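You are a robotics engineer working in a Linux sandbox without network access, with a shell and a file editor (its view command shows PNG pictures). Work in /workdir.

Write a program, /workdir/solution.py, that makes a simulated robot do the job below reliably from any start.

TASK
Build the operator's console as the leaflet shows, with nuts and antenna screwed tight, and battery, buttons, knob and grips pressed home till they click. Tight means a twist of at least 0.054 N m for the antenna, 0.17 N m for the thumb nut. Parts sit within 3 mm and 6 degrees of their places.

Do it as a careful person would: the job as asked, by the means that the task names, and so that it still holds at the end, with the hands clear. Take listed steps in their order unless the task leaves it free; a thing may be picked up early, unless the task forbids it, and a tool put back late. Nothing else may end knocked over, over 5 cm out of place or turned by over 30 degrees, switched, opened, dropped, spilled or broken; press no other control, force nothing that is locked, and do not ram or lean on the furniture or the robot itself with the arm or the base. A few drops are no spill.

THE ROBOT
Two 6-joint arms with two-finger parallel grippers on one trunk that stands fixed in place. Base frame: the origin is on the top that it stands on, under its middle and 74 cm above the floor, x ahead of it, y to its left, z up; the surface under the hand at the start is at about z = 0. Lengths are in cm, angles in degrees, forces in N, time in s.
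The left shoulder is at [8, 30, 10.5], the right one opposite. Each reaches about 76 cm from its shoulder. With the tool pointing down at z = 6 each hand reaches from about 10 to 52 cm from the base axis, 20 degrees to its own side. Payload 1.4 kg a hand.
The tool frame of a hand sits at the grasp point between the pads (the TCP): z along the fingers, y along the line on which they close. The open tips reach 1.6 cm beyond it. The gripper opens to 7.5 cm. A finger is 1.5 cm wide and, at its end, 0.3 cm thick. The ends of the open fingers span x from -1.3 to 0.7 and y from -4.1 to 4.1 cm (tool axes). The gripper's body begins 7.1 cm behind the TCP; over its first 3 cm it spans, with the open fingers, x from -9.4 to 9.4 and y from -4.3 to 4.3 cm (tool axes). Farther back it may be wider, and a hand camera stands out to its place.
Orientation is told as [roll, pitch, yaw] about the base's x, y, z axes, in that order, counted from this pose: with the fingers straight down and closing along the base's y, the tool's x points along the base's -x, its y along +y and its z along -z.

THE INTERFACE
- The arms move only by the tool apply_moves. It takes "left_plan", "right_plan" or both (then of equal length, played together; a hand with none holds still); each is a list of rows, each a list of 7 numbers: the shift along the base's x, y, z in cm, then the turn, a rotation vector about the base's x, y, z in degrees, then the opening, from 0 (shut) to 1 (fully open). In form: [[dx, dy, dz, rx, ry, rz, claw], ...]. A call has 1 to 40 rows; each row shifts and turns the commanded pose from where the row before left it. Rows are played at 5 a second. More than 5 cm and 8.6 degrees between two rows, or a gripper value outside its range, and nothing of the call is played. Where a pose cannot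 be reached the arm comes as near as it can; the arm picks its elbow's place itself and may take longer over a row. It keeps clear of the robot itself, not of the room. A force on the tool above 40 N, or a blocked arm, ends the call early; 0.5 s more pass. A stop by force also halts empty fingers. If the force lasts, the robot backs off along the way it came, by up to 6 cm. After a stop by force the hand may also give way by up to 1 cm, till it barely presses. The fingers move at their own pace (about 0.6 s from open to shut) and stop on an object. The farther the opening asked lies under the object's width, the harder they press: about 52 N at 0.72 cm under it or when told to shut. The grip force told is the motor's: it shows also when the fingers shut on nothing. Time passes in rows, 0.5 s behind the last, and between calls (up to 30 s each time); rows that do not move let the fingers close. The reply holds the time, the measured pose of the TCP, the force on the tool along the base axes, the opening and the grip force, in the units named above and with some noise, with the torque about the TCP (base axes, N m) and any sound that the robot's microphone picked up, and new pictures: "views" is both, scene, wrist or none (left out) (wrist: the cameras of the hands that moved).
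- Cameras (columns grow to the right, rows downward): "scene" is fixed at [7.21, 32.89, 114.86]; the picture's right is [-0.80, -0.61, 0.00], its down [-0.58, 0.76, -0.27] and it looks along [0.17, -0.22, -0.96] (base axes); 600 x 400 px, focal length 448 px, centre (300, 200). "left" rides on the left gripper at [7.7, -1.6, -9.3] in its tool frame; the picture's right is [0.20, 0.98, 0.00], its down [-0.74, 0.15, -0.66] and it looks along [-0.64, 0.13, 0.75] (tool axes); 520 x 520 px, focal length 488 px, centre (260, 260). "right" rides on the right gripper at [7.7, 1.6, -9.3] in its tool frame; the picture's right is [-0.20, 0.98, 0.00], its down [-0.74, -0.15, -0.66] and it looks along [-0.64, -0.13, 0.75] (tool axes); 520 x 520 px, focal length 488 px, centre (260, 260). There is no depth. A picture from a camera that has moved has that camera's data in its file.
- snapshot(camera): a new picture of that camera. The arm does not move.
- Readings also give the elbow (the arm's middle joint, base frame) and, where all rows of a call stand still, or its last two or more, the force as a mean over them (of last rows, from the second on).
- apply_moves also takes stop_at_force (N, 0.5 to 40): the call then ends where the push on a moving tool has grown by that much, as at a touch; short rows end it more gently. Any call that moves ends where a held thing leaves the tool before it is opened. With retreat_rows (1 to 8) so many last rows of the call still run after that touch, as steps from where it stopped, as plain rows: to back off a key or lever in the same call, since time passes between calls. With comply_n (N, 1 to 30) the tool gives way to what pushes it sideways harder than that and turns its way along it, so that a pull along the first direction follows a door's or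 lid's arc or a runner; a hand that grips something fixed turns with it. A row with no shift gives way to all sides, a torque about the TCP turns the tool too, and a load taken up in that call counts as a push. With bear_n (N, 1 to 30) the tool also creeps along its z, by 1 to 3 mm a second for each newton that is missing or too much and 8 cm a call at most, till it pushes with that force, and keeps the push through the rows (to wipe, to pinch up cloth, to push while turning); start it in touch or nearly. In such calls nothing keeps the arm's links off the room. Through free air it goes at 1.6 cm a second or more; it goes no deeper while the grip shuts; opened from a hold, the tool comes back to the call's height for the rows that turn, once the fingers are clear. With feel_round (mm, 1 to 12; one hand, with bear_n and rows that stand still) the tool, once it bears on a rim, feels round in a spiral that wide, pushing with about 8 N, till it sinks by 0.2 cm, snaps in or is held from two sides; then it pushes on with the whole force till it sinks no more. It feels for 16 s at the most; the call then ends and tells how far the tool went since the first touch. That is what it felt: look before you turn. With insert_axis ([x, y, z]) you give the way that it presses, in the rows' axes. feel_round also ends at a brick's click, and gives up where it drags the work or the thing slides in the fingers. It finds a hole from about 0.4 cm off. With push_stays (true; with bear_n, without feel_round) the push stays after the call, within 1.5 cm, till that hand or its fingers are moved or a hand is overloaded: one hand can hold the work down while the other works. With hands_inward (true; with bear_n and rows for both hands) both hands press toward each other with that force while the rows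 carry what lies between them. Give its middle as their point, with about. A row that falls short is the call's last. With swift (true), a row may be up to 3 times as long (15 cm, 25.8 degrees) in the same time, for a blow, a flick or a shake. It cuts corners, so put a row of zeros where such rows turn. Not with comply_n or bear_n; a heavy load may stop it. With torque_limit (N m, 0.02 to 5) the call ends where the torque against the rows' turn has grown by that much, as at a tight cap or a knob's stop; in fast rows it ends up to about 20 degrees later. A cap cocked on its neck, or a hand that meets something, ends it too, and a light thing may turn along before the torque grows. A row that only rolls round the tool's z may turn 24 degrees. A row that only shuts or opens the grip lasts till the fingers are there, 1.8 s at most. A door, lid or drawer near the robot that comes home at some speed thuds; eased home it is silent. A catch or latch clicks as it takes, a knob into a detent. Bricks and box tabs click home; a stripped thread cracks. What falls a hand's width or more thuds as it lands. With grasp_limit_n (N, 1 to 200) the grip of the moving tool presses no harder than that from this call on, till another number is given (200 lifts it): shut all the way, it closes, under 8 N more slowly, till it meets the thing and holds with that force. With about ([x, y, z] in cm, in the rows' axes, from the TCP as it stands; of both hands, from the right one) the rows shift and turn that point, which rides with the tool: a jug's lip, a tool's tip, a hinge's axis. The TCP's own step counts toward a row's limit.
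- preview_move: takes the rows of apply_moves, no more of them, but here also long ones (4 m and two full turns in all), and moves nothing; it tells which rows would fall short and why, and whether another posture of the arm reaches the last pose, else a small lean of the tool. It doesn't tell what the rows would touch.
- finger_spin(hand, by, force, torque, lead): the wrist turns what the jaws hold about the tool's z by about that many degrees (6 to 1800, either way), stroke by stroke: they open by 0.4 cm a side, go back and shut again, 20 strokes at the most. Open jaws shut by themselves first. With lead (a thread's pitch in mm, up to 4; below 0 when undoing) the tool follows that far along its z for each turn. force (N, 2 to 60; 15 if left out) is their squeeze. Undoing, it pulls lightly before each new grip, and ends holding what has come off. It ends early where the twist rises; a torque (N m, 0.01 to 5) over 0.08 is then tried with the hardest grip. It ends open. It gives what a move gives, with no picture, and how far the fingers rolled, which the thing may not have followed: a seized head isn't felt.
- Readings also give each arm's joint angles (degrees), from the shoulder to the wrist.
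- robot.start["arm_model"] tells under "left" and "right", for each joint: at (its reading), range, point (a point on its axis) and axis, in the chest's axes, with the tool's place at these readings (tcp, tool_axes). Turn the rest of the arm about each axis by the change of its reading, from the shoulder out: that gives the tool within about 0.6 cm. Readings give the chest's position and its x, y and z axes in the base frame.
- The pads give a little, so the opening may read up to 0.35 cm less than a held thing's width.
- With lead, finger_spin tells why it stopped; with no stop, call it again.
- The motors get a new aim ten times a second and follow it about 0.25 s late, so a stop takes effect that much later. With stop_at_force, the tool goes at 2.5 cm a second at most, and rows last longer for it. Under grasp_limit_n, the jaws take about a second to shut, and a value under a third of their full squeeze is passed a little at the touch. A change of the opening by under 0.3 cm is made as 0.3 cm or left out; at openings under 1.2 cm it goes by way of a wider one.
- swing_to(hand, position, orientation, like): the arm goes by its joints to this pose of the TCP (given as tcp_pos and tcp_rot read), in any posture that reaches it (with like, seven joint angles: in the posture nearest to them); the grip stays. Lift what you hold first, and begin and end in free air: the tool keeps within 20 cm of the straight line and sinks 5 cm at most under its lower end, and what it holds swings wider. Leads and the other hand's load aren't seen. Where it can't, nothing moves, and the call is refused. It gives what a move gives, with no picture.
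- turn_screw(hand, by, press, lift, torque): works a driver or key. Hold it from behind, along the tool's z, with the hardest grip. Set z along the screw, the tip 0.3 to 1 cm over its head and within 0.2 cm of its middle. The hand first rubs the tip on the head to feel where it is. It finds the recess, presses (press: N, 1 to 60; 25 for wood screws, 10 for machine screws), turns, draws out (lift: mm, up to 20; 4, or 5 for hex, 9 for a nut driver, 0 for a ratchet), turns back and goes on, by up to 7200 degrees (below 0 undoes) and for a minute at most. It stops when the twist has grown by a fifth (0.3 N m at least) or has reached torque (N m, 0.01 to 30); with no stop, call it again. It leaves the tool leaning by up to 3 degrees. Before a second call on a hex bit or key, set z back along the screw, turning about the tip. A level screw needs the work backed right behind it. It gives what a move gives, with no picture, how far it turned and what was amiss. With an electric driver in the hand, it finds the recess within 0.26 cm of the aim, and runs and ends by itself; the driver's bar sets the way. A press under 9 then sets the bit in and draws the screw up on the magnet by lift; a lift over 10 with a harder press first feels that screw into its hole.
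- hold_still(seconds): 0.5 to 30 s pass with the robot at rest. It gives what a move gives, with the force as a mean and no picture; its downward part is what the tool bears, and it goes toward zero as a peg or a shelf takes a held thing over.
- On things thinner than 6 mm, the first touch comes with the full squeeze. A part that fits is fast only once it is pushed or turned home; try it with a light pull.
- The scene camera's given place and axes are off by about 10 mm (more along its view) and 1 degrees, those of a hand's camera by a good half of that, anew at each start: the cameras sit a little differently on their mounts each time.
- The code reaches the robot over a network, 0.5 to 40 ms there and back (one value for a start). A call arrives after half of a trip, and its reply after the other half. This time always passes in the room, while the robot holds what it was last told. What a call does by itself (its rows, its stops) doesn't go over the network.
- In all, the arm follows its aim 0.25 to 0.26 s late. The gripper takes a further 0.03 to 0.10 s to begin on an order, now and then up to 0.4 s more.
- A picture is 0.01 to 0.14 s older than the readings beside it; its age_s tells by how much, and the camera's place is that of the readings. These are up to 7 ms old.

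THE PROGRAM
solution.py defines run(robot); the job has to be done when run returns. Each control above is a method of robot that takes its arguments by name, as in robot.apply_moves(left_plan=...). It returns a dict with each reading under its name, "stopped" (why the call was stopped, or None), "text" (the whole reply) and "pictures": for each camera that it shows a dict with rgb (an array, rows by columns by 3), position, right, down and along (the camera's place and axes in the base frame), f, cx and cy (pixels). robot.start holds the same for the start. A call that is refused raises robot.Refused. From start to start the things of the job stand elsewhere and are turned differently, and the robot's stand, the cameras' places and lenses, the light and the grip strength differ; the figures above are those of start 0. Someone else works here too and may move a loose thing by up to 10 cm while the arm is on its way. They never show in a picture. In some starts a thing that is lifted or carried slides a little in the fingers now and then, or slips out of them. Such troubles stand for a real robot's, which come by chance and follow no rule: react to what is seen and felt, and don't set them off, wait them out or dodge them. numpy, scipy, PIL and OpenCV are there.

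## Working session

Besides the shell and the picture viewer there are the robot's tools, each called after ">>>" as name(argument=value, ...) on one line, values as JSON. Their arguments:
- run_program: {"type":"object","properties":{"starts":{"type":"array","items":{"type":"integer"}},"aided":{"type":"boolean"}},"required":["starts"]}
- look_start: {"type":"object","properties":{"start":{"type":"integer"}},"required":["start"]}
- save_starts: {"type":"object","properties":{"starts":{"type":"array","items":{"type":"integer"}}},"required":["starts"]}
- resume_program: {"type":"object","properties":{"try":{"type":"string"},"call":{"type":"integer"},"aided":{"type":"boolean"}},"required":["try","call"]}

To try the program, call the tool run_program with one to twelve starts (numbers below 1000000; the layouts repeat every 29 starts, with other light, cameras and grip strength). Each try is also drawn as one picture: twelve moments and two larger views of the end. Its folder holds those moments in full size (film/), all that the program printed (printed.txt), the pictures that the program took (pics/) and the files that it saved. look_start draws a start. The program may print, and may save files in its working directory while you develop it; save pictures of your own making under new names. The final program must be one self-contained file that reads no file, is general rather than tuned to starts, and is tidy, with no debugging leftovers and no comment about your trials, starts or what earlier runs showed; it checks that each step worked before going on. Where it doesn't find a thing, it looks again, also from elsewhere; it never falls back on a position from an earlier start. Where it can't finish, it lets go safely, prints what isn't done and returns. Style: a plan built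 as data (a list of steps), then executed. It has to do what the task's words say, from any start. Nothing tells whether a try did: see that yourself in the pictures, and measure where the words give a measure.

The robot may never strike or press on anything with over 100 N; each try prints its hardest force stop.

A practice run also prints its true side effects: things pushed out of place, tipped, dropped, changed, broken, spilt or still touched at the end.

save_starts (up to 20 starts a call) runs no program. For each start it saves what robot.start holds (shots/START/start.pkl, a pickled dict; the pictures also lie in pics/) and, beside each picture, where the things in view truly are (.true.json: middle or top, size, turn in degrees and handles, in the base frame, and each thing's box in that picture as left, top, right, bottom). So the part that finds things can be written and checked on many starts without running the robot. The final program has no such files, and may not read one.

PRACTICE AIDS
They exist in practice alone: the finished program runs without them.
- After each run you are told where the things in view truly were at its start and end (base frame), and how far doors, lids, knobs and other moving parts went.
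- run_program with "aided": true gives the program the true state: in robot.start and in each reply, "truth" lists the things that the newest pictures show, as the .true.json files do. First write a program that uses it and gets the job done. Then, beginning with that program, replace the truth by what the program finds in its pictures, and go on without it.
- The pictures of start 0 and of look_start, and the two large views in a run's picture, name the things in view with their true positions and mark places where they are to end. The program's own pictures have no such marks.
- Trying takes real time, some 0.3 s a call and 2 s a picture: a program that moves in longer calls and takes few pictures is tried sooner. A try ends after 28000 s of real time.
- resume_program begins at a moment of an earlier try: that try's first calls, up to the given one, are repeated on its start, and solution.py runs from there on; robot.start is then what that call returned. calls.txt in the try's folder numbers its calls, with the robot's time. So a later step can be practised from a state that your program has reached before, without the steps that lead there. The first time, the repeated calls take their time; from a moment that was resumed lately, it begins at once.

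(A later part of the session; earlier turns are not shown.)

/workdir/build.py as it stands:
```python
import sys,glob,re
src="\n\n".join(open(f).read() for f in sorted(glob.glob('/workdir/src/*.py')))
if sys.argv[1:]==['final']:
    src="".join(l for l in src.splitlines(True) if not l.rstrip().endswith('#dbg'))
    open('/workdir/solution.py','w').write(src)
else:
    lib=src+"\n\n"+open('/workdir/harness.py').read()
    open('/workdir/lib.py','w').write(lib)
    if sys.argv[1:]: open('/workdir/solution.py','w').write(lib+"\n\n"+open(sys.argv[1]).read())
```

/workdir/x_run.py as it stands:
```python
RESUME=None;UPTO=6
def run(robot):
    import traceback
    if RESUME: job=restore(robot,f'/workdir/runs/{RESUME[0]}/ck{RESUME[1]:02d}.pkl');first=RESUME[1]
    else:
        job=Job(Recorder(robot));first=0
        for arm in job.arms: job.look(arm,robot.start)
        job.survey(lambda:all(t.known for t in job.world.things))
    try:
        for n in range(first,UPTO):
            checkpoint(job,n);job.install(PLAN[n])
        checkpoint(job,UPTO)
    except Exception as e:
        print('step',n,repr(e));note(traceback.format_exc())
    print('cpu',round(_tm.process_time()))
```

```bash
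cd /workdir && cat src/e_world.py src/c_vision.py
```

```text
# ----------------------------------------------------------------------------------------------
# The world: one Kalman filter holds the errors of both arms and the places of all things
# ----------------------------------------------------------------------------------------------

OFFSETS, SLACK, MOUNT, STAND = (np.arange(6) + 6 * part for part in range(4))
ARM_DOUBT = np.r_[[2, 2, 2, 2.5, 2.5, 3], [0.08, 0.04, 0.05, 0.08, 0.08, 0.1],
                  [0.45, 0.45, 0.8, 0.5, 0.5, 0.5], [0.25, 0.25, 0.5, 0.5, 0.8, 0.1]]
FLAT = [0, 1, 5]


class Thing:
    """Its place is x, y and yaw on the table or, once fitted, in the case; rest is its pose on that place."""

    def __init__(self, kind, slots):
        self.kind, self.slots = kind, slots
        self.rest, self.parent, self.step, self.known = np.eye(4), None, None, False


class World:
    def __init__(self):
        kinds = [kind for kind in KINDS.values() for _ in range(kind.count)]
        first = 2 * len(ARM_DOUBT)
        self.things = [Thing(kind, first + 3 * number + np.arange(3)) for number, kind in enumerate(kinds)]
        self.case, self.hints = self.things[0], []
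        self.cov = np.diag(np.r_[ARM_DOUBT, ARM_DOUBT, np.ones(3 * len(kinds))] ** 2)
        self.state = np.zeros(len(self.cov))

    def forget(self, slots, values, spreads):
        self.cov[slots, :] = self.cov[:, slots] = 0
        self.state[slots], self.cov[slots, slots] = values, np.square(spreads)

    def loosen(self, slots, spreads):
        self.cov[slots, slots] += np.square(spreads)

    def put(self, thing, place, spreads=(3, 3, 20), rest=None, parent=None):
        thing.rest, thing.parent, thing.known = np.eye(4) if rest is None else rest, parent, True
        self.forget(thing.slots, place, spreads)

    def ground(self, thing):
        x, y, yaw = self.state[thing.slots]
        return (self.ground(thing.parent) if thing.parent else np.eye(4)) @ pose([x, y, 0], yaw=yaw)

    def frame(self, thing):
        return self.ground(thing) @ thing.rest

    def loose(self, name):
        return [thing for thing in self.things if thing.kind.name == name and thing.known and not thing.parent]

    def slopes(self, arm, frame, thing=None):
        """How the pose of a frame, as the arm's camera sees it, changes with each entry of the state."""
        slopes = np.zeros((6, len(self.state)))
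        _, pivots, axes = arm.chain.links(arm.true(arm.link))
        local = inv(frame) @ arm.stand()
        axes = axes @ local[:3, :3].T
        joints = np.c_[np.radians(np.cross(carry(local, pivots), axes)), axes].T
        slopes[:, arm.slots] = -np.c_[joints, joints, transfer(frame, arm.camera()), transfer(frame, arm.stand())]
        while thing:
            about = self.ground(thing) @ pose(yaw=-self.state[thing.slots[2]])
            slopes[:, thing.slots] = transfer(frame, about)[:, FLAT]
            thing = thing.parent
        return slopes

    def learn(self, slopes, doubt, step, gained):
        """Takes in a fit that began with this doubt and moved its pose by step."""
        link = self.cov @ slopes.T
        self.state += link @ np.linalg.solve(doubt, step)
        self.cov -= link @ np.linalg.solve(np.eye(6) + gained @ doubt, gained) @ link.T
        self.cov = (self.cov + self.cov.T) / 2


def model_doubt(shape, frame):
    """What a fit cannot tell, because a shape is never quite the thing: mostly its distance and its tilt."""
    ray = carry(inv(frame), [0, 0, 0]) - shape.middle
    doubt = np.diag(np.r_[[0.012] * 3, [0.06 + 1.5 / shape.size] * 3] ** 2)
    doubt[:3, :3] += np.outer(ray, ray) * (0.002 + 0.025 / shape.size) ** 2
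    return doubt


class Match:
    """A shape fitted to a picture, from a guess with the given doubt."""

    def __init__(self, picture, shape, guess, doubt, others, start=None):
        self.doubt = doubt + model_doubt(shape, guess)
        ray = carry(guess, shape.middle) @ guess[:3, :3]
        blur = picture.focal / max(norm(ray), 8) * np.sqrt(np.linalg.eigvalsh(doubt[:3, :3])[-1])
        deep = 3 * np.sqrt(unit(ray) @ doubt[:3, :3] @ unit(ray))
        if start is not None:
            start = slide(picture, shape, start, 10, deep, others)[0]
        elif blur > 2.5:
            start = slide(picture, shape, guess, 3 * blur, deep, others)[0]
        self.frame, self.edges, self.gained = fit(picture, shape, guess, self.doubt, others, start)
        self.step = step_of(inv(guess) @ self.frame)
        self.surprise = float(self.step @ np.linalg.solve(self.doubt, self.step))
        self.sight = Sight(picture, shape, self.frame, others)
        self.merit = self.edges * self.sight.likeness * np.exp(-self.surprise / 60)
        self.good = self.edges > 0.5 and self.sight.likeness > 0.4 and self.surprise < 30

    def convinces(self, kind):
        """Whether the fit is good enough for a thing that was not expected there."""
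        if not self.good or self.merit < 0.38:
            return False
        if kind.shape.size > 10:
            return self.sight.area > (10000 if kind.period else 3000)
        return self.edges > 0.58 and self.sight.share > 0.7 and self.sight.alone > 0.4


class Look:
    """Brings the world up to date with one picture of a hand's camera."""

    def __init__(self, world, arm, data):
        self.world, self.arm, self.seen, self.holding = world, arm, {}, False
        self.picture = picture = Picture(data, arm.gain)
        arm.gain, picture.up = picture.gain, arm.camera()[2, :3]
        world.forget(arm.slots[SLACK], 0, ARM_DOUBT[SLACK])
        world.loosen(arm.slots[OFFSETS], [0.02] * 6)
        world.loosen(world.case.slots, [0.02, 0.02, 0.05])
        hand = fingers(arm.opening)
        if not arm.mounted:
            self.find_fingers(hand)
        picture.hand = [(hand, inv(arm.mount()))]
        if arm.held:
            self.holding = self.follow_held()
            picture.hand.append((arm.held.kind.shape, arm.hold))

    def body(self, thing):
        return thing.kind.shape, inv(self.arm.camera()) @ self.world.frame(thing)

    def around(self, shape, frame, things):
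        """Those of the things that overlap a shape in the picture."""
        box = self.picture.frames(shape, frame)
        bodies = [self.body(thing) for thing in things if thing.known and box]
        boxes = [self.picture.frames(*body) for body in bodies]
        return [body for body, other in zip(bodies, boxes)
                if other and (other[0] < box[1] + 10).all() and (other[1] > box[0] - 10).all()]

    def find_fingers(self, hand):
        """Where the fingers appear tells how the camera sits on the hand."""
        slopes = np.zeros((6, len(self.world.state)))
        slopes[:, self.arm.slots[MOUNT]] = -transfer(np.eye(4), self.arm.mount())
        match = Match(self.picture, hand, inv(self.arm.mount()), slopes @ self.world.cov @ slopes.T, [])
        note("fingers", self.arm.name, match.edges, match.surprise, match.step)  #dbg
        if match.edges > 0.62 and match.surprise < 30:
            self.world.learn(slopes, match.doubt, match.step, match.gained)
            self.arm.mounted = True

    def follow_held(self):
        """Checks that the part is still in the fingers, and takes note where it has slid in them."""
        arm = self.arm
        shape = arm.held.kind.shape
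        others = self.around(shape, arm.hold, self.world.things)
        about = transfer(arm.grip(), pose(PAD))
        for scale in (1, 4):
            doubt = about @ np.diag((scale * np.array([0.03, 0.02, 0.08, 0.3, 2.0, 0.3])) ** 2) @ about.T
            match = Match(self.picture, shape, arm.hold, doubt, others)
            corners = [self.picture.project(carry(frame, shape.corners)) for frame in (arm.hold, match.frame)]
            drift = np.linalg.norm(corners[0] - corners[1], axis=1)[self.picture.inside(corners[0])].mean()
            note("  held", scale, "edges", match.edges, "like", match.sight.likeness, "surprise", match.surprise, "drift", drift, match.step)  #dbg
            if match.good:
                arm.hold = match.frame if drift > 1.2 else arm.hold
                return True
        return False

    def track(self, thing, shift=0.0, start=None):
        """Fits a known thing where it should be, or within shift of that; forgets it where it has gone."""
        world = self.world
        shape, frame = self.body(thing)
        others = self.around(shape, frame, [other for other in world.things if other is not thing])
        sight = Sight(self.picture, shape, frame, others)
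        least = 0 if thing.parent and shape.size > 8 else 0.3 if shift else 0.5
        if sight.area < 200 or (sight.share < least and sight.area < 5000) or norm(frame[:3, 3]) > 65:
            return False
        slopes = world.slopes(self.arm, world.frame(thing), thing)
        spreads = np.array([shift, shift, min(10, 60 / shape.size) * shift])
        leeway = slopes[:, thing.slots] * spreads
        match = Match(self.picture, shape, frame, slopes @ world.cov @ slopes.T + leeway @ leeway.T, others, start)
        note("  track", thing.kind.name, shift, "edges", match.edges, "like", match.sight.likeness, "surprise", match.surprise, "share", sight.share, "bare", sight.bare, match.step[:3], match.good)  #dbg
        if match.good:
            world.loosen(thing.slots, spreads)
            world.learn(slopes, match.doubt, match.step, match.gained)
            self.seen[thing] = match
        elif not shift and not thing.parent:
            return self.track(thing, 0.7)
        elif sight.bare > 0.6 and not thing.parent and thing is not world.case:
            thing.known = False
        return match.good

    def track_all(self):
        for thing in self.world.things:
            if thing.known and self.picture.frames(*self.body(thing)):
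                self.track(thing)

    def on_table(self, pixels, height):
        camera = self.arm.camera()
        rays = self.picture.rays(pixels) @ camera[:3, :3].T
        return camera[:3, 3] + rays * (height - camera[2, 3]) / np.minimum(rays[..., 2:], -0.05)

    def height_doubt(self):
        slopes = self.world.slopes(self.arm, pose(self.on_table(self.picture.centre, 0)))[2]
        return np.sqrt(slopes @ self.world.cov @ slopes)

    def place_of(self, frame, rest):
        """The place on the table that a pose in the camera's frame stands for."""
        ground = frame @ inv(rest)
        return [*self.on_table(self.picture.project(ground[:3, 3]), 0)[:2], yaw_of(self.arm.camera() @ ground)]

    def blobs(self):
        """The patches that are neither table nor anything seen, largest first, each with its outline."""
        picture = self.picture
        taken = picture.cover([*picture.hand, *(self.body(thing) for thing in self.seen)])
        taken = cv2.dilate(taken, np.ones((9, 9), np.uint8)) > 0
        mask = cv2.morphologyEx((~picture.bare & ~taken).astype(np.uint8), cv2.MORPH_OPEN, np.ones((3, 3), np.uint8))
        free = cv2.erode((~taken).astype(np.uint8), np.ones((5, 5), np.uint8), borderValue=0) > 0
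        count, labels, stats, _ = cv2.connectedComponentsWithStats(mask)
        for number in sorted(range(1, count), key=lambda number: -stats[number, 4]):
            if stats[number, 4] > 120:
                blob = (labels == number).astype(np.uint8)
                outline = max(cv2.findContours(blob, cv2.RETR_EXTERNAL, cv2.CHAIN_APPROX_NONE)[0], key=len)[:, 0]
                yield np.argwhere(blob)[:, ::-1], outline, free[outline[:, 1], outline[:, 0]]

    def guesses(self, kind, pixels, outline, free):
        """The poses, in the camera's frame, in which a thing of this kind could have made the patch."""
        shape, whole, deep = kind.shape, free.mean() > 0.9, 2.5 * self.height_doubt()
        chords = np.roll(self.on_table(outline, 1), -8, 0) - self.on_table(outline, 1)
        square = np.degrees(np.angle(((chords[:, 0] + 1j * chords[:, 1]) ** 4)[free & np.roll(free, -8)].sum())) / 4
        for rest in [np.eye(4)]:
            middle = carry(rest, shape.middle)
            spot = self.on_table(pixels.mean(0), 0.7 * middle[2])
            yaws = square + np.arange(0, kind.period or 1, 90)
            for yaw in np.r_[yaws - 22, yaws, yaws + 22] if kind.period and shape.size < 16 else yaws:
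                frame = inv(self.arm.camera()) @ pose([*spot[:2], 0], yaw=yaw) @ pose([*-middle[:2], 0]) @ rest
                area = Sight(self.picture, shape, frame).area
                if (0.3 if whole else 0.2) * area < len(pixels) < 2.2 * area:
                    reach = shape.size * (0.18 if whole else 0.32) * self.picture.focal / norm(frame[:3, 3])
                    yield *slide(self.picture, shape, frame, reach, deep), rest

    def identify(self, kind, pixels, outline, free):
        """The best fits of a kind to a patch, or to what the patch has of its colours, each with its rest."""
        every = len(pixels) // 1500 + 1
        colours = self.picture.smooth[pixels[::every, 1], pixels[::every, 0]]
        similar = np.repeat(likeness(colours[:, None], 0.85 * kind.palette).max(1) > 0.4, every)[:len(pixels)]
        pixels = pixels if similar.mean() > 0.55 else pixels[similar]
        if len(pixels) < 120:
            return
        for frame, _, rest in sorted(self.guesses(kind, pixels, outline, free), key=lambda guess: -guess[1])[:3]:
            x, y, yaw = self.place_of(frame, rest)
            ground = pose([x, y, 0], yaw=yaw)
            slopes = self.world.slopes(self.arm, ground @ rest)
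            leeway = transfer(ground @ rest, ground)[:, FLAT] * [0.5, 0.5, min(12, 80 / kind.shape.size)]
            doubt = slopes @ self.world.cov @ slopes.T + leeway @ leeway.T
            frame = inv(self.arm.camera()) @ ground @ rest
            yield Match(self.picture, kind.shape, frame, doubt, self.around(kind.shape, frame, self.seen), frame), rest

    def discover(self):
        """Finds out what the patches are that nothing accounts for."""
        tried = set()
        while blob := next((blob for blob in self.blobs() if len(blob[0]) not in tried), None):
            tried.add(len(blob[0]))
            if norm(self.on_table(blob[0].mean(0), 0) - self.arm.camera()[:3, 3]) < 60:
                self.explain(blob)

    def explain(self, blob):
        world, found = self.world, []
        for kind in KINDS.values():
            missing = [thing for thing in world.things if thing.kind is kind and thing not in self.seen
                       and not thing.parent and thing is not self.arm.held]
            if missing:
                found += [(match, rest, missing) for match, rest in self.identify(kind, *blob)]
        note(" blob", len(blob[0]), self.on_table(blob[0].mean(0), 0)[:2], [(e[2][0].kind.name, f'{e[0].merit:.2f} {e[0].edges:.2f} {e[0].sight.share:.2f}') for e in sorted(found, key=lambda e: -e[0].merit)[:3]])  #dbg
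        match, rest, missing = max(found, key=lambda entry: entry[0].merit, default=(None, None, None))
        if match and match.convinces(missing[0].kind):
            place = self.place_of(match.frame, rest)
            thing = min(missing, key=lambda one: norm(world.state[one.slots[:2]] - place[:2]) if one.known else 3)
            note(" FOUND", thing.kind.name, np.array(place), thing.known and world.state[thing.slots])  #dbg
            world.put(thing, place, (10, 10, 60), rest)
            self.track(thing, start=match.frame)
        elif match and match.merit > 0.15:
            world.hints.append((match.merit, missing[0].kind.name, self.place_of(match.frame, rest)))
# ----------------------------------------------------------------------------------------------
# Vision: the edges that a shape should show are matched to those of a picture
# ----------------------------------------------------------------------------------------------

def hue(colours):
    """Two measures of tint and one of brightness."""
    colours = np.asarray(colours, np.float32)
    logs = np.log(colours + 0.3 * colours.mean(-1, keepdims=True) + 6)
    return np.stack([logs[..., 0] - logs[..., 1], logs[..., 2] - logs[..., 1], logs.mean(-1)], -1)


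def likeness(seen, expected):
    seen, expected = hue(seen), hue(expected)
    tint = 0.085 + 0.24 * np.linalg.norm(expected[..., :2], axis=-1)
    gaps = seen - expected
    return np.exp(-0.5 * ((gaps[..., :2] ** 2).sum(-1) / tint ** 2 + (gaps[..., 2] / 0.6) ** 2))


class Picture:
    """A hand camera's picture, balanced on the table's colour. The rows that show the gripper's body are cut off."""

    def __init__(self, data, gain):
        self.smooth = cv2.GaussianBlur(np.asarray(data["rgb"], np.float32)[:-44], (0, 0), 0.7)
        pixels = self.smooth[::4, ::4].reshape(-1, 3)
        tints = hue(pixels * gain)
        for tolerance in (0.125, 0.06):
            table = (np.linalg.norm(tints[:, :2] - hue(TABLE)[:2], axis=1) < tolerance) & (tints[:, 2] > 4.35)
            if table.mean() > 0.06:
                gain = (TABLE / np.median(pixels[table], axis=0)).astype(np.float32)
                tints = hue(pixels * gain)
        self.gain = gain
        self.smooth *= gain
        self.focal = float(data["f"])
        self.centre = np.array([data["cx"], data["cy"]], float) - 0.5
        self.size = np.array(self.smooth.shape[1::-1])
        self.up = -UP
        self.hand = []

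    def project(self, points):
        return self.centre + self.focal * points[..., :2] / np.maximum(points[..., 2:], 0.5)

    def rays(self, pixels):
        pixels = np.asarray(pixels, float)
        return np.concatenate([(pixels - self.centre) / self.focal, np.ones(pixels.shape[:-1] + (1,))], -1)

    def inside(self, pixels, border=4):
        return ((pixels > border) & (pixels < self.size - 1 - border)).all(-1)

    def sample(self, pixels):
        grid = np.ascontiguousarray(pixels, np.float32)
        return cv2.remap(self.smooth, grid, None, cv2.INTER_LINEAR, borderMode=cv2.BORDER_REPLICATE)

    @cached_property
    def bare(self):
        """Where the picture shows the table, lit or in shadow."""
        tints = hue(cv2.GaussianBlur(self.smooth, (0, 0), 1.2)) - hue(TABLE)
        return (np.linalg.norm(tints[..., :2], axis=-1) < 0.095) & (np.abs(tints[..., 2] + 0.2) < 0.8)

    @cached_property
    def slopes(self):
        half = cv2.pyrDown(self.smooth)
        both = np.dstack([cv2.Sobel(half, cv2.CV_32F, *order, scale=1 / 8) for order in ((1, 0), (0, 1))])
        return np.pad(both / (np.linalg.norm(both, axis=2, keepdims=True) + 4), ((64, 64), (64, 64), (0, 0)))

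    def frames(self, shape, frame):
        """The corners of the box in which a shape appears, or None where it is out of view."""
        points = carry(frame, shape.corners)
        flat = self.project(points[points[:, 2] > 2])
        if len(flat) and (flat.max(0) > 0).all() and (flat.min(0) < self.size).all():
            return flat.min(0), flat.max(0)
        return None

    def cover(self, bodies):
        mask = np.zeros(self.size[::-1], np.uint8)
        for shape, frame in bodies:
            for rings, _ in shape.solids:
                flat = np.clip(self.project(carry(frame, rings.reshape(-1, 3))), -5000, 5000)
                cv2.fillConvexPoly(mask, cv2.convexHull(flat.round().astype(np.int32)), 1)
        return mask

    def cast(self, bodies, pixels):
        """Depth, colour, shading and body number of what (shape, pose) pairs would show at the pixels."""
        depth, owner = np.full(len(pixels), np.inf), np.full(len(pixels), -1)
        colour, shade = np.tile(np.array(TABLE, float), (len(pixels), 1)), np.full((len(pixels), 1), 0.8)
        rays = self.rays(pixels)
        for number, (shape, frame) in enumerate(bodies):
            flat = self.project(carry(frame, shape.corners))
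            starts = [span[0] for span in shape.spans]
            low, high = np.minimum.reduceat(flat, starts), np.maximum.reduceat(flat, starts)
            near = ((pixels[:, 0] >= low[:, :1]) & (pixels[:, 0] <= high[:, :1])
                    & (pixels[:, 1] >= low[:, 1:]) & (pixels[:, 1] <= high[:, 1:]))
            normals = shape.normals @ frame[:3, :3].T
            offsets = shape.offsets + normals @ frame[:3, 3]
            light = 0.72 + 0.28 * normals @ self.up
            for solid in np.flatnonzero(near.any(1)):
                _, first, last = shape.spans[solid]
                chosen = np.flatnonzero(near[solid])
                slope = rays[chosen] @ normals[first:last].T
                reach = offsets[first:last] / np.where(slope == 0, 1e-12, slope)
                entries = np.where(slope < 0, reach, 0.0)
                face, entry = entries.argmax(1), entries.max(1)
                hit = (entry < np.where(slope >= 0, reach, np.inf).min(1)) & (entry < depth[chosen]) & (entry > 0)
                chosen = chosen[hit]
                depth[chosen], owner[chosen] = entry[hit], number
                colour[chosen], shade[chosen, 0] = shape.colours[solid], light[first + face[hit]]
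        return depth, colour, shade, owner


class Edges:
    """Points on the visible edges of a shape, each with the change of colour to expect across it."""

    def __init__(self, picture, shape, frame, others=(), most=700):
        facing = shape.normals @ inv(frame)[:3, 3] > shape.offsets
        one, two = facing[shape.edges[:, 2]], facing[shape.edges[:, 3]]
        ends = shape.edges[(one ^ two) | (shape.sharp & one), :2]
        corners = carry(frame, shape.corners)
        ends = ends[(corners[ends, 2] > 2).all(1)]
        flat = picture.project(corners)
        along = flat[ends[:, 1]] - flat[ends[:, 0]]
        lengths = np.linalg.norm(along, axis=1)
        total = np.r_[0, np.cumsum(lengths)]
        marks = np.arange(1.0, total[-1], np.clip(total[-1] / (3 * most), 2.0, 8.0))
        which = np.searchsorted(total, marks) - 1
        share = ((marks - total[which]) / lengths[which])[:, None]
        ends, across = ends[which], unit(along[which]) @ [[0, 1], [-1, 0]]
        points = corners[ends[:, 0]] * (1 - share) + corners[ends[:, 1]] * share
        pixels = picture.project(points)
        keep = np.flatnonzero(picture.inside(pixels))
        probes = pixels[keep] + across[keep] * np.array([0, 0.8, -0.8])[:, None, None]
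        depth, colour, shade, _ = picture.cast([(shape, frame), *others, *picture.hand], probes.reshape(-1, 2))
        depth, (_, one, two) = depth.reshape(3, -1), (colour * shade).reshape(3, -1, 3)
        sides = np.array([one - two, 0.6 * one - two, one - 0.6 * two]).transpose(1, 0, 2)
        strength = np.linalg.norm(one - two, axis=1)
        painted = np.linalg.norm(np.subtract(*colour.reshape(3, -1, 3)[1:]), axis=1) > 0
        sides[~painted] = sides[~painted, :1]
        good = np.flatnonzero((depth[0] > points[keep, 2] - 0.08) & (strength > 14)
                              & (depth[1:].min(0) > points[keep, 2] - 0.6))
        good = good[::len(good) // most + 1]
        keep = keep[good]
        self.picture, self.ends, self.share, self.across = picture, ends[keep], share[keep], across[keep]
        self.local, self.pixels = carry(inv(frame), points[keep]), pixels[keep]
        self.contrasts, self.strength, self.trust = unit(sides[good]), strength[good], 0.3 + 0.7 * painted[good]

    def __len__(self):
        return len(self.pixels)

    def scan(self, reach):
        """Finds the picture's edges of the expected colour change within reach pixels of each point."""
        steps = np.arange(-reach - 1.5, reach + 1.6, 0.5)
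        line = self.pixels[:, None] + steps[:, None] * self.across[:, None]
        side = (self.across @ [[0, 1], [-1, 0]])[:, None]
        profile = (self.picture.sample(line + side) + self.picture.sample(line - side)) / 2
        slope = profile[:, 2:] - profile[:, :-2]
        response = (slope @ self.contrasts.swapaxes(1, 2) * [1, 0.8, 0.8]).max(-1).clip(0)
        response = response ** 3 / ((slope ** 2).sum(-1) + 1e-6)
        left, middle, right = response[:, :-2], response[:, 1:-1], response[:, 2:]
        peak = (middle > left) & (middle >= right) & (middle > 1.5)
        self.offsets = steps[2:-2] + np.where(peak, (left - right) / (4 * (left + right - 2 * middle) - 1e-9), 0)
        self.merit = peak * middle ** 2 / (middle ** 2 + (2.5 + 0.04 * self.strength[:, None]) ** 2)

    def shift(self, frame):
        """How far each point lies across its edge at this pose, and how that changes with a small step."""
        points = carry(frame, self.local)
        moved_by = ((self.picture.project(points) - self.pixels) * self.across).sum(1)
        pull = np.c_[self.across, -(self.across * points[:, :2]).sum(1) / points[:, 2]]
        pull = (pull * self.picture.focal / points[:, 2:]) @ frame[:3, :3]
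        return moved_by, np.c_[pull, np.radians(np.cross(self.local, pull))]

    def match(self, moved_by, spread):
        """The likeliest distance from each point to its edge, and the weight that it deserves."""
        gaps = self.offsets - moved_by[:, None]
        odds = self.merit * np.exp(-0.5 * np.minimum((gaps / spread) ** 2, 60))
        total = odds.sum(1)
        return (odds * gaps).sum(1) / (total + 1e-9), total / (total + 0.3)


class Sight:
    """How much of a shape should be in view, and whether its colours or those of the table are there."""

    def __init__(self, picture, shape, frame, others=()):
        self.share = self.area = self.likeness = self.bare = self.alone = 0.0
        box = picture.frames(shape, frame)
        if box is None:
            return
        low, high = np.maximum(box[0] - 5, -300), np.minimum(box[1] + 5, picture.size + 300)
        grid = low + (high - low) * (np.indices((26, 26)).reshape(2, -1).T + 0.5) / 26
        depth, colour, shade, owner = picture.cast([(shape, frame)], grid)
        free = picture.inside(grid, 1) & (picture.cast([*others, *picture.hand], grid)[0] >= depth)
        shown, beside = free & (owner == 0), free & (owner < 0)
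        if shown.any():
            bare = picture.bare[tuple(np.clip(grid, 0, picture.size - 1).astype(int).T[::-1])]
            self.share, self.area = shown.sum() / (owner == 0).sum(), shown.mean() * np.prod(high - low)
            self.likeness = float(likeness(picture.sample(grid[None, shown])[0], (colour * shade)[shown]).mean())
            self.bare, self.alone = bare[shown].mean(), bare[beside].sum() / max(beside.sum(), 1)


def fit(picture, shape, guess, doubt, others=(), start=None, reach=8):
    """Refines a pose in the camera's frame; doubt is the covariance of the guess, in the shape's axes.

    Returns the pose, the share of the expected edges that were found, and the information gained.
    """
    frame, prior = guess if start is None else start, np.linalg.inv(doubt)
    score, gained = 0.0, np.zeros((6, 6))
    for spreads in (np.geomspace(reach / 1.8, 1.2, 10), [1.3, 1.0, 0.8, 0.8, 0.7, 0.7]):
        edges = Edges(picture, shape, frame, others)
        if len(edges) < 12:
            return frame, 0.0, np.zeros((6, 6))
        edges.scan(np.ceil(2 * spreads[0]))
        for spread in spreads:
            moved_by, slopes = edges.shift(frame)
            gaps, weights = edges.match(moved_by, spread)
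            weighted = slopes.T * weights * edges.trust / (spread ** 2 * (1.5 + len(edges) / 100))
            gained = weighted @ slopes
            step = np.linalg.solve(gained + prior, weighted @ gaps - prior @ step_of(inv(guess) @ frame))
            frame = frame @ nudge(step)
        found = weights * np.exp(-0.5 * (gaps / 0.9) ** 2)
        score = 1.35 * np.average(found, weights=np.minimum(edges.strength, 80) * edges.trust)
    return frame, score, gained


def slide(picture, shape, frame, reach, deep=0.0, others=()):
    """Shifts a pose by up to reach pixels across the line of sight and deep cm along it, to where it matches best."""
    edges = Edges(picture, shape, frame, others, most=160)
    if len(edges) < 12:
        return frame, 0.0
    span, middle = int(min(reach / 2 + 1, 63)), carry(frame, edges.local.mean(0))
    wanted = (edges.across[:, :, None] * edges.contrasts[:, :1]).reshape(-1, 6)
    wanted = (wanted * np.sqrt(edges.trust[:, None])).astype(np.float32)
    count = int(deep / norm(middle) * norm(edges.pixels.std(0)) / 3 + 0.5)
    results = []
    for depth in np.arange(-count, count + 1) * deep / (count + 0.5):
        trial = pose(unit(middle) * depth) @ frame
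        pixels = np.clip(picture.project(carry(trial, edges.local)), 0, picture.size - 1)
        votes = np.zeros((2 * span + 1, 2 * span + 1), np.float32)
        for (column, row), change in zip(np.round(pixels / 2).astype(int) + 64, wanted):
            window = picture.slopes[row - span:row + span + 1, column - span:column + span + 1]
            votes += np.maximum(window @ change, 0) ** 2
        row, column = np.unravel_index(votes.argmax(), votes.shape)
        target = picture.rays(picture.project(middle) + 2.0 * np.array([column - span, row - span]))
        swing = np.degrees(np.cross(unit(middle), unit(target)))
        results.append((pose(axes=turn(swing)) @ trial, votes.max() / (edges.trust.sum() + 10)))
    return max(results, key=lambda result: result[1])
```

```bash
cd /workdir && cat src/g_paths.py src/h_plan.py; git add -A src harness.py build.py x_run.py >/dev/null 2>&1; git commit -qm "first full draft" ; ls runs | tail -3
```

```text
# ----------------------------------------------------------------------------------------------
# Room to move: the hand as a cloud of balls, everything else as upright boxes with round corners
# ----------------------------------------------------------------------------------------------

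PARK = np.array([0.0, -38.0, 112.0, 82.0, 90.0, 0.0])
CRUISE = 8.5


def between(a, b, spacing):
    return np.linspace(a, b, int(np.linalg.norm(np.subtract(b, a), axis=-1).max() / spacing) + 2)


def finger_cloud():
    rings = np.vstack([between(a, b, 0.9)[:-1] for a, b in zip(FINGER, FINGER[1:])])
    return np.vstack([between(ring[a], ring[b], 0.7) for ring in rings for a, b in ((0, 1), (3, 2))])


def body_cloud():
    under = [(x, y, -7.9, 0.8) for x in np.linspace(-8.7, 8.7, 14) for y in np.linspace(-3.7, 3.7, 7)]
    sides = [(x, y, -10.5, 2.3) for x in np.linspace(-7.6, 7.9, 6) for y in (-2.5, 2.5)]
    return np.array(under + sides + [(-4.4, 0, -14, 5.5)])


FINGER_CLOUD, BODY_CLOUD = finger_cloud(), body_cloud()


def hand_cloud(opening):
    one = np.c_[FINGER_CLOUD + [0, opening / 2, 0], np.zeros(len(FINGER_CLOUD))]
    return np.vstack([one, one * [1, -1, 1, 1], BODY_CLOUD])


def part_cloud(kind, frame):
    """The sides and the underside of a part."""
    points = []
    for rings, _ in kind.bulk:
        rings = rings[:, ::2] if rings.shape[1] > 12 and np.ptp(rings[0], axis=0).max() < 5 else rings
        lines = [*zip(rings[0], rings[-1]), *zip(rings[0], np.roll(rings[0], 1, 0)), *zip(rings[0], rings[0, ::-1])]
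        points += [between(a, b, 1.0) for a, b in lines]
    points = np.unique((np.vstack(points) / 0.3).round(), axis=0) * 0.3
    return np.c_[carry(frame, points), np.zeros(len(points))]


def boxes_of(kind, ground, rest):
    """Rows of x, y, yaw, half length, half width, corner radius, bottom and top."""
    rows = []
    for rings, _ in kind.bulk:
        points = carry(rest, rings.reshape(-1, 3))
        low, high = points.min(0), points.max(0)
        half, middle = (high - low)[:2] / 2, (high + low) / 2
        corner = (half.sum() - np.abs(points - middle)[:, :2].sum(1).max()) / (2 - np.sqrt(2))
        rows.append([*carry(ground, middle)[:2], yaw_of(ground), *half, min(corner, *half), -1, high[2]])
    return rows


class Room:
    """What an arm has to keep clear of."""

    def __init__(self, arm, wall, but=None):
        self.arm, world = arm, arm.world
        self.boxes = [[0, 0, 0, 5.5, 5.5, 5.5, -1, 13], [0, 0, 0, 4, 4, 4, -1, 200],
                      [0, wall + 50, 0, 200, 50, 0, -1, 200], [8, -30 * arm.side, 0, 22, 7, 5, 14, 50]]
        for y in (-30, 30):
            self.boxes += [[6, y, 0, 4, 10.5, 0.5, -1, 2.5], [6.5, y, 0, 5.5, 5.5, 5.5, -1, 16]]
        for thing in world.things:
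            if thing.known and thing is not but:
                self.boxes += boxes_of(thing.kind, world.ground(thing), thing.rest)

    def gaps(self, balls, table=True):
        """How far each ball (x, y, z, radius) stays from everything, up to 3 cm."""
        flat = balls.reshape(-1, 4).astype(np.float32)
        x, y, z, radius = np.ascontiguousarray(flat.T)
        gaps = np.minimum(z - radius, 3) if table else np.full(len(z), 3.0)
        low, high = (flat[:, :3] - flat[:, 3:]).min(0) - 3, (flat[:, :3] + flat[:, 3:]).max(0) + 3
        for cx, cy, yaw, length, width, corner, bottom, top in self.boxes:
            cos, sin = np.cos(np.radians(yaw)), np.sin(np.radians(yaw))
            dx, dy = abs(cos) * length + abs(sin) * width, abs(sin) * length + abs(cos) * width
            if cx + dx < low[0] or cx - dx > high[0] or cy + dy < low[1] or cy - dy > high[1] or top < low[2]:
                continue
            near = np.flatnonzero((np.abs(x - cx) - radius < dx + 3) & (np.abs(y - cy) - radius < dy + 3)
                                  & (z - radius < top + 3))
            u = np.abs((x[near] - cx) * cos + (y[near] - cy) * sin) - length + corner
            v = np.abs((y[near] - cy) * cos - (x[near] - cx) * sin) - width + corner
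            side = np.hypot(u.clip(0), v.clip(0)) + np.maximum(u, v).clip(None, 0) - corner
            over = np.maximum(z[near] - top, bottom - z[near])
            gap = np.hypot(side.clip(0), over.clip(0)) + np.maximum(side, over).clip(None, 0)
            gaps[near] = np.minimum(gaps[near], gap - radius[near])
        return gaps.reshape(balls.shape[:-1])

    def balls(self, postures, cloud):
        tool, pivots, _ = self.arm.chain.links(self.arm.true(postures))
        tool, pivots = self.arm.stand() @ tool, carry(self.arm.stand(), pivots)
        points = cloud[:, :3] @ tool[:, :3, :3].swapaxes(1, 2) + tool[:, None, :3, 3]
        points = np.concatenate([points, pivots[:, 2:5], (pivots[:, 2:3] + pivots[:, 3:4]) / 2], 1)
        radii = np.broadcast_to(np.r_[cloud[:, 3], 6, 5, 4.5, 5][:, None], points.shape[:2] + (1,))
        return np.concatenate([points, radii], 2)

    def clearance(self, postures, cloud, table=True):
        return self.gaps(self.balls(postures, cloud), table).min(1) if len(postures) else np.zeros(0)

    def column(self, q, height):
        """Postures straight above q, a centimetre apart; where the wrist is at its end the tool tips over."""
        arm, count = self.arm, int(np.ceil(max(height, 0.01)))
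        goals = np.array([pose(UP * rise) @ arm.tool(q) for rise in np.linspace(0, height, count + 1)])
        postures, margins = arm.posture(goals, q)
        postures[0] = q
        for number in range(1, count + 1):
            if margins[number] < 2 or np.abs(postures[number] - postures[number - 1]).max() > 9:
                postures[number], margins[number + 1:] = postures[number - 1], 0
                slopes = arm.chain.motions(postures[number], PAD)[:3, :3]
                postures[number, :3] += np.linalg.solve(slopes @ slopes.T + 3e-4 * np.eye(3), slopes[:, 2] * height / count)
        return postures

    def route(self, start, goal, cloud, level=0.0):
        """A way up, across and down again, as low as it can be but not under level; None if there is none."""
        lows = [(ball[:, 2] - ball[:, 3]).min() for ball in self.balls(np.array([start, goal]), cloud)]
        for top in np.arange(max(level, min(lows)), max(22, min(lows) + 1), 1.5):
            up, down = self.column(start, max(top - lows[0], 0)), self.column(goal, max(top - lows[1], 0))
            count = int(4 * strides(self.arm.chain.place(np.linspace(up[-1], down[-1], 6))).sum()) + 2
            across = np.linspace(up[-1], down[-1], min(count, 60))
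            balls = self.balls(across, cloud)
            if (balls[..., 2] - balls[..., 3]).min() > level - 0.5 and self.gaps(balls).min() > 1.2:
                return [*up[1:], *down[::-1]]
        return None

    def viewpoint(self, spot, distance):
        """A posture from which the hand's camera looks down on a spot as steeply as it can."""
        arm = self.arm
        views = [(slant, turn([0, 0, bearing]) @ turn([0, slant, 0]) @ turn([0, 0, roll]) @ DOWN)
                 for slant in (0, 12, 24, 36) for bearing in range(0, 360 if slant else 1, 45)
                 for roll in range(0, 360, 30)]
        cameras = np.array([pose(spot - axes @ [0, -0.08 * distance, distance], axes) for _, axes in views])
        postures, margins = arm.posture(cameras @ inv(arm.mount()))
        costs = np.array([slant for slant, _ in views]) + 0.08 * np.abs(postures - arm.link).max(1)
        usable = np.flatnonzero(margins > 4)
        balls = self.balls(postures[usable], hand_cloud(WIDEST)[::3]) if len(usable) else np.zeros((0, 1, 4))
        usable = usable[(self.gaps(balls).min(1) > 2.9) & (balls[..., 2].min(1) > CRUISE)] if len(usable) else usable
        return postures[usable[costs[usable].argmin()]] if len(usable) else None
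# ----------------------------------------------------------------------------------------------
# The plan, in the leaflet's order
# ----------------------------------------------------------------------------------------------

# A part goes onto a base at a place in the console; its underside first meets that at entry and ends at seat.
Step = namedtuple("Step", "part base place entry seat action")

PLAN = [
    *[Step("joystick module", "case", at, 1.42, FLOOR, "lay") for at in STICKS],
    Step("radio module", "case", RADIO, 1.42, FLOOR, "lay"),
    Step("battery", "case", BATTERY, 1.42, FLOOR, "press"),
    Step("circuit board", "case", (0, 0), 2.4, STANDOFF, "lay"),
    Step("face panel", "case", (0, 0), STUD, RIM, "lay"),
    *[Step("thumb nut", "case", at, STUD, FACE, "screw") for at in STUDS],
    Step("antenna", "radio module", RADIO, 5.1, FACE, "screw"),
    *[Step(name + " button", "circuit board", at, STEM, FACE, "press") for name, (_, at) in KEYS.items()],
    Step("stop button", "circuit board", STOP, STEM, FACE, "press"),
    Step("dial knob", "circuit board", DIAL, STEM, FACE, "press"),
    *[Step("dust boot", "joystick module", at, STICK, FACE, "lay") for at in STICKS],
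    *[Step("ball grip", "joystick module", at, STICK, 6.3, "press") for at in STICKS],
]


# ----------------------------------------------------------------------------------------------
# Choosing a hand and a grip, and a place to set a part down where no single grip will do
# ----------------------------------------------------------------------------------------------

LEANS = np.array([0, 8, -8, 16, -16, 25, -25, 35, -35, 45, -45])
LEAN_COST = {"lay": 0.08, "press": 0.25, "screw": 1e3}
RELAY_COST = 9.0
GAPE, LET_GO = 1.8, 0.8
Grip = namedtuple("Grip", "arm tool width")


def grips_of(kind):
    """Poses of the tool on a part, and the part's width there, as (like turns, unlike turns, leans) arrays."""
    yaws = np.arange(0, 360, 90 if kind.period else 15).reshape(-1, max(kind.period // 90, 1))
    tools = np.array([pose(UP * kind.level, turn([0, 0, yaw]) @ turn([0, -lean, 0]) @ DOWN) @ pose(-PAD)
                      for yaw in yaws.ravel() for lean in LEANS]).reshape(*yaws.shape, len(LEANS), 4, 4)
    widths = np.array(kind.widths)[yaws // 90 % len(kind.widths)]
    return tools, np.broadcast_to(widths[..., None], tools.shape[:3])


def rate(room, tools, openings, rise):
    """The costs of working at these poses of the tool, coming straight down from rise above them."""
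    arm, flat = room.arm, tools.reshape(-1, 4, 4)
    openings, costs = np.broadcast_to(openings, tools.shape[:-2]).ravel(), np.full(len(flat), np.inf)
    postures, margins = arm.posture(flat)
    usable = np.flatnonzero(margins > 3)
    if len(usable):
        raised, spare = arm.posture(pose(UP * rise) @ flat[usable], postures[usable])
        margins[usable] = np.minimum(margins[usable], spare)
        usable = np.flatnonzero(margins > 3)
    for opening in np.unique(openings[usable]):
        chosen = usable[openings[usable] == opening]
        balls = room.balls(postures[chosen], hand_cloud(opening))
        gaps = np.min([room.gaps(balls + [0, 0, height, 0], table=False).min(1) for height in (0, 1.5, 4)], axis=0)
        sight = np.degrees(np.arccos(-(flat[chosen] @ arm.mount())[:, 2, 2]))
        cost = 25 / margins[chosen] + 8 * (1 - gaps).clip(0) ** 2 + (sight - 45).clip(0) / 5
        costs[chosen] = np.where((gaps > 0.12) & ((balls[..., 2] - balls[..., 3]).min(1) > 0.1), cost, np.inf)
    return costs.reshape(tools.shape[:-2])


class Planner:
    """The cheapest way for a loose thing to a seat: its cost, the grip and, if it needs one, a relay on the table."""

    def __init__(self, rooms, thing, seat, step):
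        self.rooms, self.thing, kind = rooms, thing, thing.kind
        self.tools, self.widths = grips_of(kind)
        self.frame = rooms[0].arm.world.frame(thing)
        self.picks = self.on_table(self.frame, self.tools)
        rise = max(step.entry - step.seat + 1, 3.2 if kind.name == "face panel" else 0)
        self.drops = np.array([rate(room, seat @ self.tools, self.widths + LET_GO, rise) for room in rooms]).min(1)
        self.drops += LEAN_COST[step.action] * np.abs(LEANS)
        self.cost, self.grip = self.pair(self.picks, self.drops, self.tools)
        self.relay = None
        if self.cost > self.drops.min() + RELAY_COST + 3:
            self.seek_relay(*self.awkward_picks())

    def on_table(self, frame, tools):
        return np.array([rate(room, frame @ tools, self.widths + GAPE, 1.5) for room in self.rooms])

    def awkward_picks(self):
        """Where the hand has no room to take a thing squarely, it tilts across its jaws."""
        choices = [(self.picks, self.tools)]
        for tilt in (9, -9, 16, -16) if self.picks.min() > 7 else ():
            tools = pose(UP * 0.025 * abs(tilt)) @ self.tools @ pose(PAD, turn([tilt, 0, 0])) @ pose(-PAD)
            choices.append((self.on_table(self.frame, tools) + 3 + 0.25 * abs(tilt), tools))
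        return min(choices, key=lambda choice: (choice[0] + 0.05 * np.abs(LEANS)).min())

    def pair(self, picks, drops, tools):
        totals = picks + drops[:, None] + 0.03 * np.abs(LEANS)
        best = np.unravel_index(totals.argmin(), totals.shape)
        return totals[best], Grip(self.rooms[best[0]].arm, tools[best[1:]], self.widths[best[1:]])

    def free_places(self, picks):
        """Free places on the table, those first that suit the hand that gives and the hand that takes."""
        kind, room = self.thing.kind, self.rooms[0]
        frames = np.array([pose([x, y, 0], yaw=yaw) for x in range(13, 50, 2) for y in range(-48, 49, 2)
                           for yaw in range(0, kind.period or 1, 30)])
        spots = frames[:, :2, 3]
        hands = [self.rooms[costs.reshape(2, -1).min(1).argmin()].arm for costs in (picks, self.drops)]
        strain = sum((np.abs(np.linalg.norm(spots - arm.chain.pivots[0, :2], axis=1) - 33) / 6) ** 2 for arm in hands)
        strain += np.linalg.norm(spots - self.frame[:2, 3], axis=1) / 20
        cloud = part_cloud(kind, np.eye(4))
        cloud = cloud[cloud[:, 2] < 0.5][::2 if kind.shape.size > 10 else 1, :3]
        chosen = []
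        for frame in frames[strain.argsort()]:
            if all(norm(frame[:2, 3] - other[:2, 3]) > 3.5 or abs(yaw_of(inv(frame) @ other)) > 20 for other in chosen):
                gap = room.gaps(np.c_[carry(frame, cloud), np.zeros(len(cloud))], table=False).min()
                if gap > (1.2 if kind.shape.size > 10 else 2.4):
                    chosen.append(frame)
                    yield frame

    def seek_relay(self, picks, tools):
        least = picks.min() + self.drops.min() + RELAY_COST
        for count, frame in zip(range(60 if np.isfinite(least) else 0), self.free_places(picks)):
            there = self.on_table(frame, self.tools)
            first, grip = self.pair(picks, there.min(1), tools)
            cost = first + self.pair(there, self.drops, self.tools)[0] + RELAY_COST - 4
            if cost < self.cost:
                self.cost, self.grip, self.relay = cost, grip, frame
            if self.cost < least + 0.3 * count:
                return
009_start5
009_start8
010_start1bash: git: command not found
```

```bash
cd /workdir && mkdir -p backup && cp -r src backup/src_01 && python build.py x_run.py && echo ok
```

```text
ok
```

>>> run_program(starts=[0], aided=true)

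```text
start 0: the program ran to its end; ended at 73 s after 29 calls; force stops 0; side effects: console stick0 is still touched; picture: runs/011_start0/film.png
truly, at the start (base frame, cm): circuit board middle [48.1, -9.4, 2.1], turned -73.0 degrees; face panel middle [47.7, 41.0, 1.0], turned -90.0 degrees; radio module middle [17.2, -5.1, 2.3], turned 30.0 degrees; joystick module middle [48.4, 11.2, 3.6], turned 26.0 degrees; dust boot middle [30.9, 40.1, 1.0], turned 146.0 degrees; joystick module middle [26.7, -15.0, 3.6], turned -139.0 degrees; dust boot middle [24.0, -35.3, 1.0], turned -17.0 degrees; battery middle [45.8, 3.3, 1.2], turned 7.0 degrees; antenna middle [39.6, -35.9, 3.1], turned -120.0 degrees; ball grip middle [31.5, 55.7, 1.4], turned -33.0 degrees; thumb nut middle [13.8, 39.5, 0.8], turned -20.0 degrees; ball grip middle [18.8, -29.1, 1.4], turned -98.0 degrees; thumb nut middle [15.3, 4.2, 0.8], turned -105.0 degrees; green button middle [45.6, -41.1, 0.7], turned -24.0 degrees; yellow button middle [15.1, 34.9, 0.7], turned -12.0 degrees; blue button middle [53.6, 8.9, 0.7], turned 172.0 degrees
truly, at the end (base frame, cm): circuit board middle [48.1, -9.4, 2.1], turned -73.0 degrees; face panel middle [47.7, 41.0, 1.0], turned -90.0 degrees; radio module middle [17.2, -5.1, 2.3], turned 30.0 degrees; joystick module middle [48.3, 11.2, 3.6], turned 26.0 degrees; dust boot middle [30.9, 40.1, 1.0], turned 146.0 degrees; joystick module middle [26.7, -15.0, 3.6], turned -139.0 degrees; dust boot middle [24.0, -35.3, 1.0], turned -17.0 degrees; battery middle [45.8, 3.3, 1.2], turned 7.0 degrees; antenna middle [39.6, -35.9, 3.1], turned -120.0 degrees; ball grip middle [31.5, 55.7, 1.4], turned -33.0 degrees; thumb nut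 middle [13.8, 39.5, 0.8], turned -20.0 degrees; ball grip middle [18.8, -29.1, 1.4], turned -98.0 degrees; thumb nut middle [15.3, 4.2, 0.8], turned -105.0 degrees; green button middle [45.6, -41.1, 0.7], turned -24.0 degrees; yellow button middle [15.1, 34.9, 0.7], turned -12.0 degrees; blue button middle [53.6, 8.9, 0.7], turned 172.0 degrees
step 0 Trouble('the hand cannot get there with this grip')
cpu 19
```

```bash
cd /workdir/runs/011_start0 && grep -n "CHECKPOINT" notes.txt | head -2; sed -n '/CHECKPOINT 0/,$p' notes.txt | cut -c1-200 | grep -v " blob" | head -90
```

```text
193:[21 59s] CHECKPOINT 0 call 21
[21 59s] CHECKPOINT 0 call 21
[21 59s] PLAN joystick module 7.58 left [47.59 11.09] lean [-0. -0.] None
[22 64s]     late [-0.02  0.1   0.15 -0.06  0.11  0.15] way [ 1 -1 -1 -1  1 -1]
[23 67s]     late [ 0.11 -0.51  0.08  0.14 -0.14  0.12] way [ 1  1  1 -1  1  1]
[23 67s]   track leaflet 0.00 edges 0.97 like 0.63 surprise 3.06 share 0.13 bare 0.04 [-0.01  0.17  0.14] True
[23 67s]   track joystick module 0.00 edges 0.88 like 0.73 surprise 17.13 share 1.00 bare 0.13 [ 0.19 -0.13 -0.17] True
[23 67s]   track blue button 0.00 edges 0.87 like 0.85 surprise 1.65 share 0.99 bare 0.01 [ 0.09  0.04 -0.1 ] True
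[23 67s] LOOK left [47.23 11.4   8.86] seen ['leaflet', 'joystick module', 'blue button']
[23 67s]   home 12.00 over 6.01 turn [0.91 2.87 0.12]
[24 69s]     late [ 0.    0.17 -0.36  0.08 -0.   -0.  ] way [ 1 -1  1 -1 -1  1]
[25 69s]   track leaflet 0.00 edges 1.02 like 0.61 surprise 1.45 share 0.07 bare 0.00 [-0.    0.09  0.07] True
[25 69s]   track joystick module 0.00 edges 0.76 like 0.63 surprise 9.78 share 1.00 bare 0.11 [-0.02  0.08 -0.1 ] True
[25 69s]   track battery 0.00 edges 0.53 like 0.67 surprise 3.25 share 0.12 bare 0.04 [-0.04 -0.03 -0.05] True
[25 69s] LOOK left [47.61 10.99  3.21] seen ['leaflet', 'joystick module', 'battery']
[25 69s]   home 1.42 over 0.36 turn [ 0.61  0.14 -0.5 ]
[26 70s]     late [ 0.    0.   -0.   -0.    0.04 -0.  ] way [ 0 -1 -1  1  1 -1]
[26 70s]    trim [-0.28 -0.37  0.14]
[27 70s]   track leaflet 0.00 edges 1.01 like 0.78 surprise 0.18 share 0.05 bare 0.00 [ 0.   -0.03 -0.02] True
[27 70s]   track joystick module 0.00 edges 0.77 like 0.66 surprise 7.60 share 1.00 bare 0.09 [0.09 0.05 0.07] True
[27 70s] LOOK left [47.69 11.06  3.37] seen ['leaflet', 'joystick module']
[27 70s]   home 0.53 over 0.52 turn [0.35 0.59 0.52]
[28 72s]     late [ 0.  -0.6  0.  -0.  -0.   0. ] way [0 1 0 0 0 0]
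[28 72s]   track leaflet 0.00 edges 1.02 like 0.82 surprise 0.61 share 0.04 bare 0.00 [-0.01  0.03  0.02] True
[28 72s]   track joystick module 0.00 edges 0.77 like 0.62 surprise 12.51 share 1.00 bare 0.08 [-0.05  0.05 -0.09] True
[28 72s]   track battery 0.00 edges 0.50 like 0.65 surprise 0.89 share 0.11 bare 0.07 [-0.02 -0.02 -0.02] False
[28 72s]   track battery 0.70 edges 0.52 like 0.69 surprise 0.34 share 0.11 bare 0.07 [-0.01 -0.14 -0.  ] True
[28 72s] LOOK left [47.67 11.17  2.58] seen ['leaflet', 'joystick module', 'battery']
[29 73s]   track joystick module 0.15 edges 0.76 like 0.61 surprise 1.68 share 0.98 bare 0.07 [ 0.05  0.1  -0.07] True
[29 73s] GRIP joystick module left opening 3.32 pad in part [-0.02 -0.02  1.61] off [ 0.01 -0.03  0.24 -0.38  0.34  0.42]
[29 73s] LOOK left [47.6  11.17  2.61] seen ['joystick module']
[29 73s] TROUBLE the hand cannot get there with this grip
[29 73s] Traceback (most recent call last):
  File "solution.py", line 1650, in run
    checkpoint(job,n);job.install(PLAN[n])
                      ~~~~~~~~~~~^^^^^^^^^
  File "solution.py", line 1563, in install
    return self.insert(plan.grip.arm, step)
           ~~~~~~~~~~~^^^^^^^^^^^^^^^^^^^^^
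  File "solution.py", line 1516, in insert
    turned = self.bring(arm, self.seat(step), max(depth + 1.8, 4.6 if lever > 10 else 0))
  File "solution.py", line 1488, in bring
    raise Trouble("the hand cannot get there with this grip")
<run_path>.Trouble: the hand cannot get there with this grip
```

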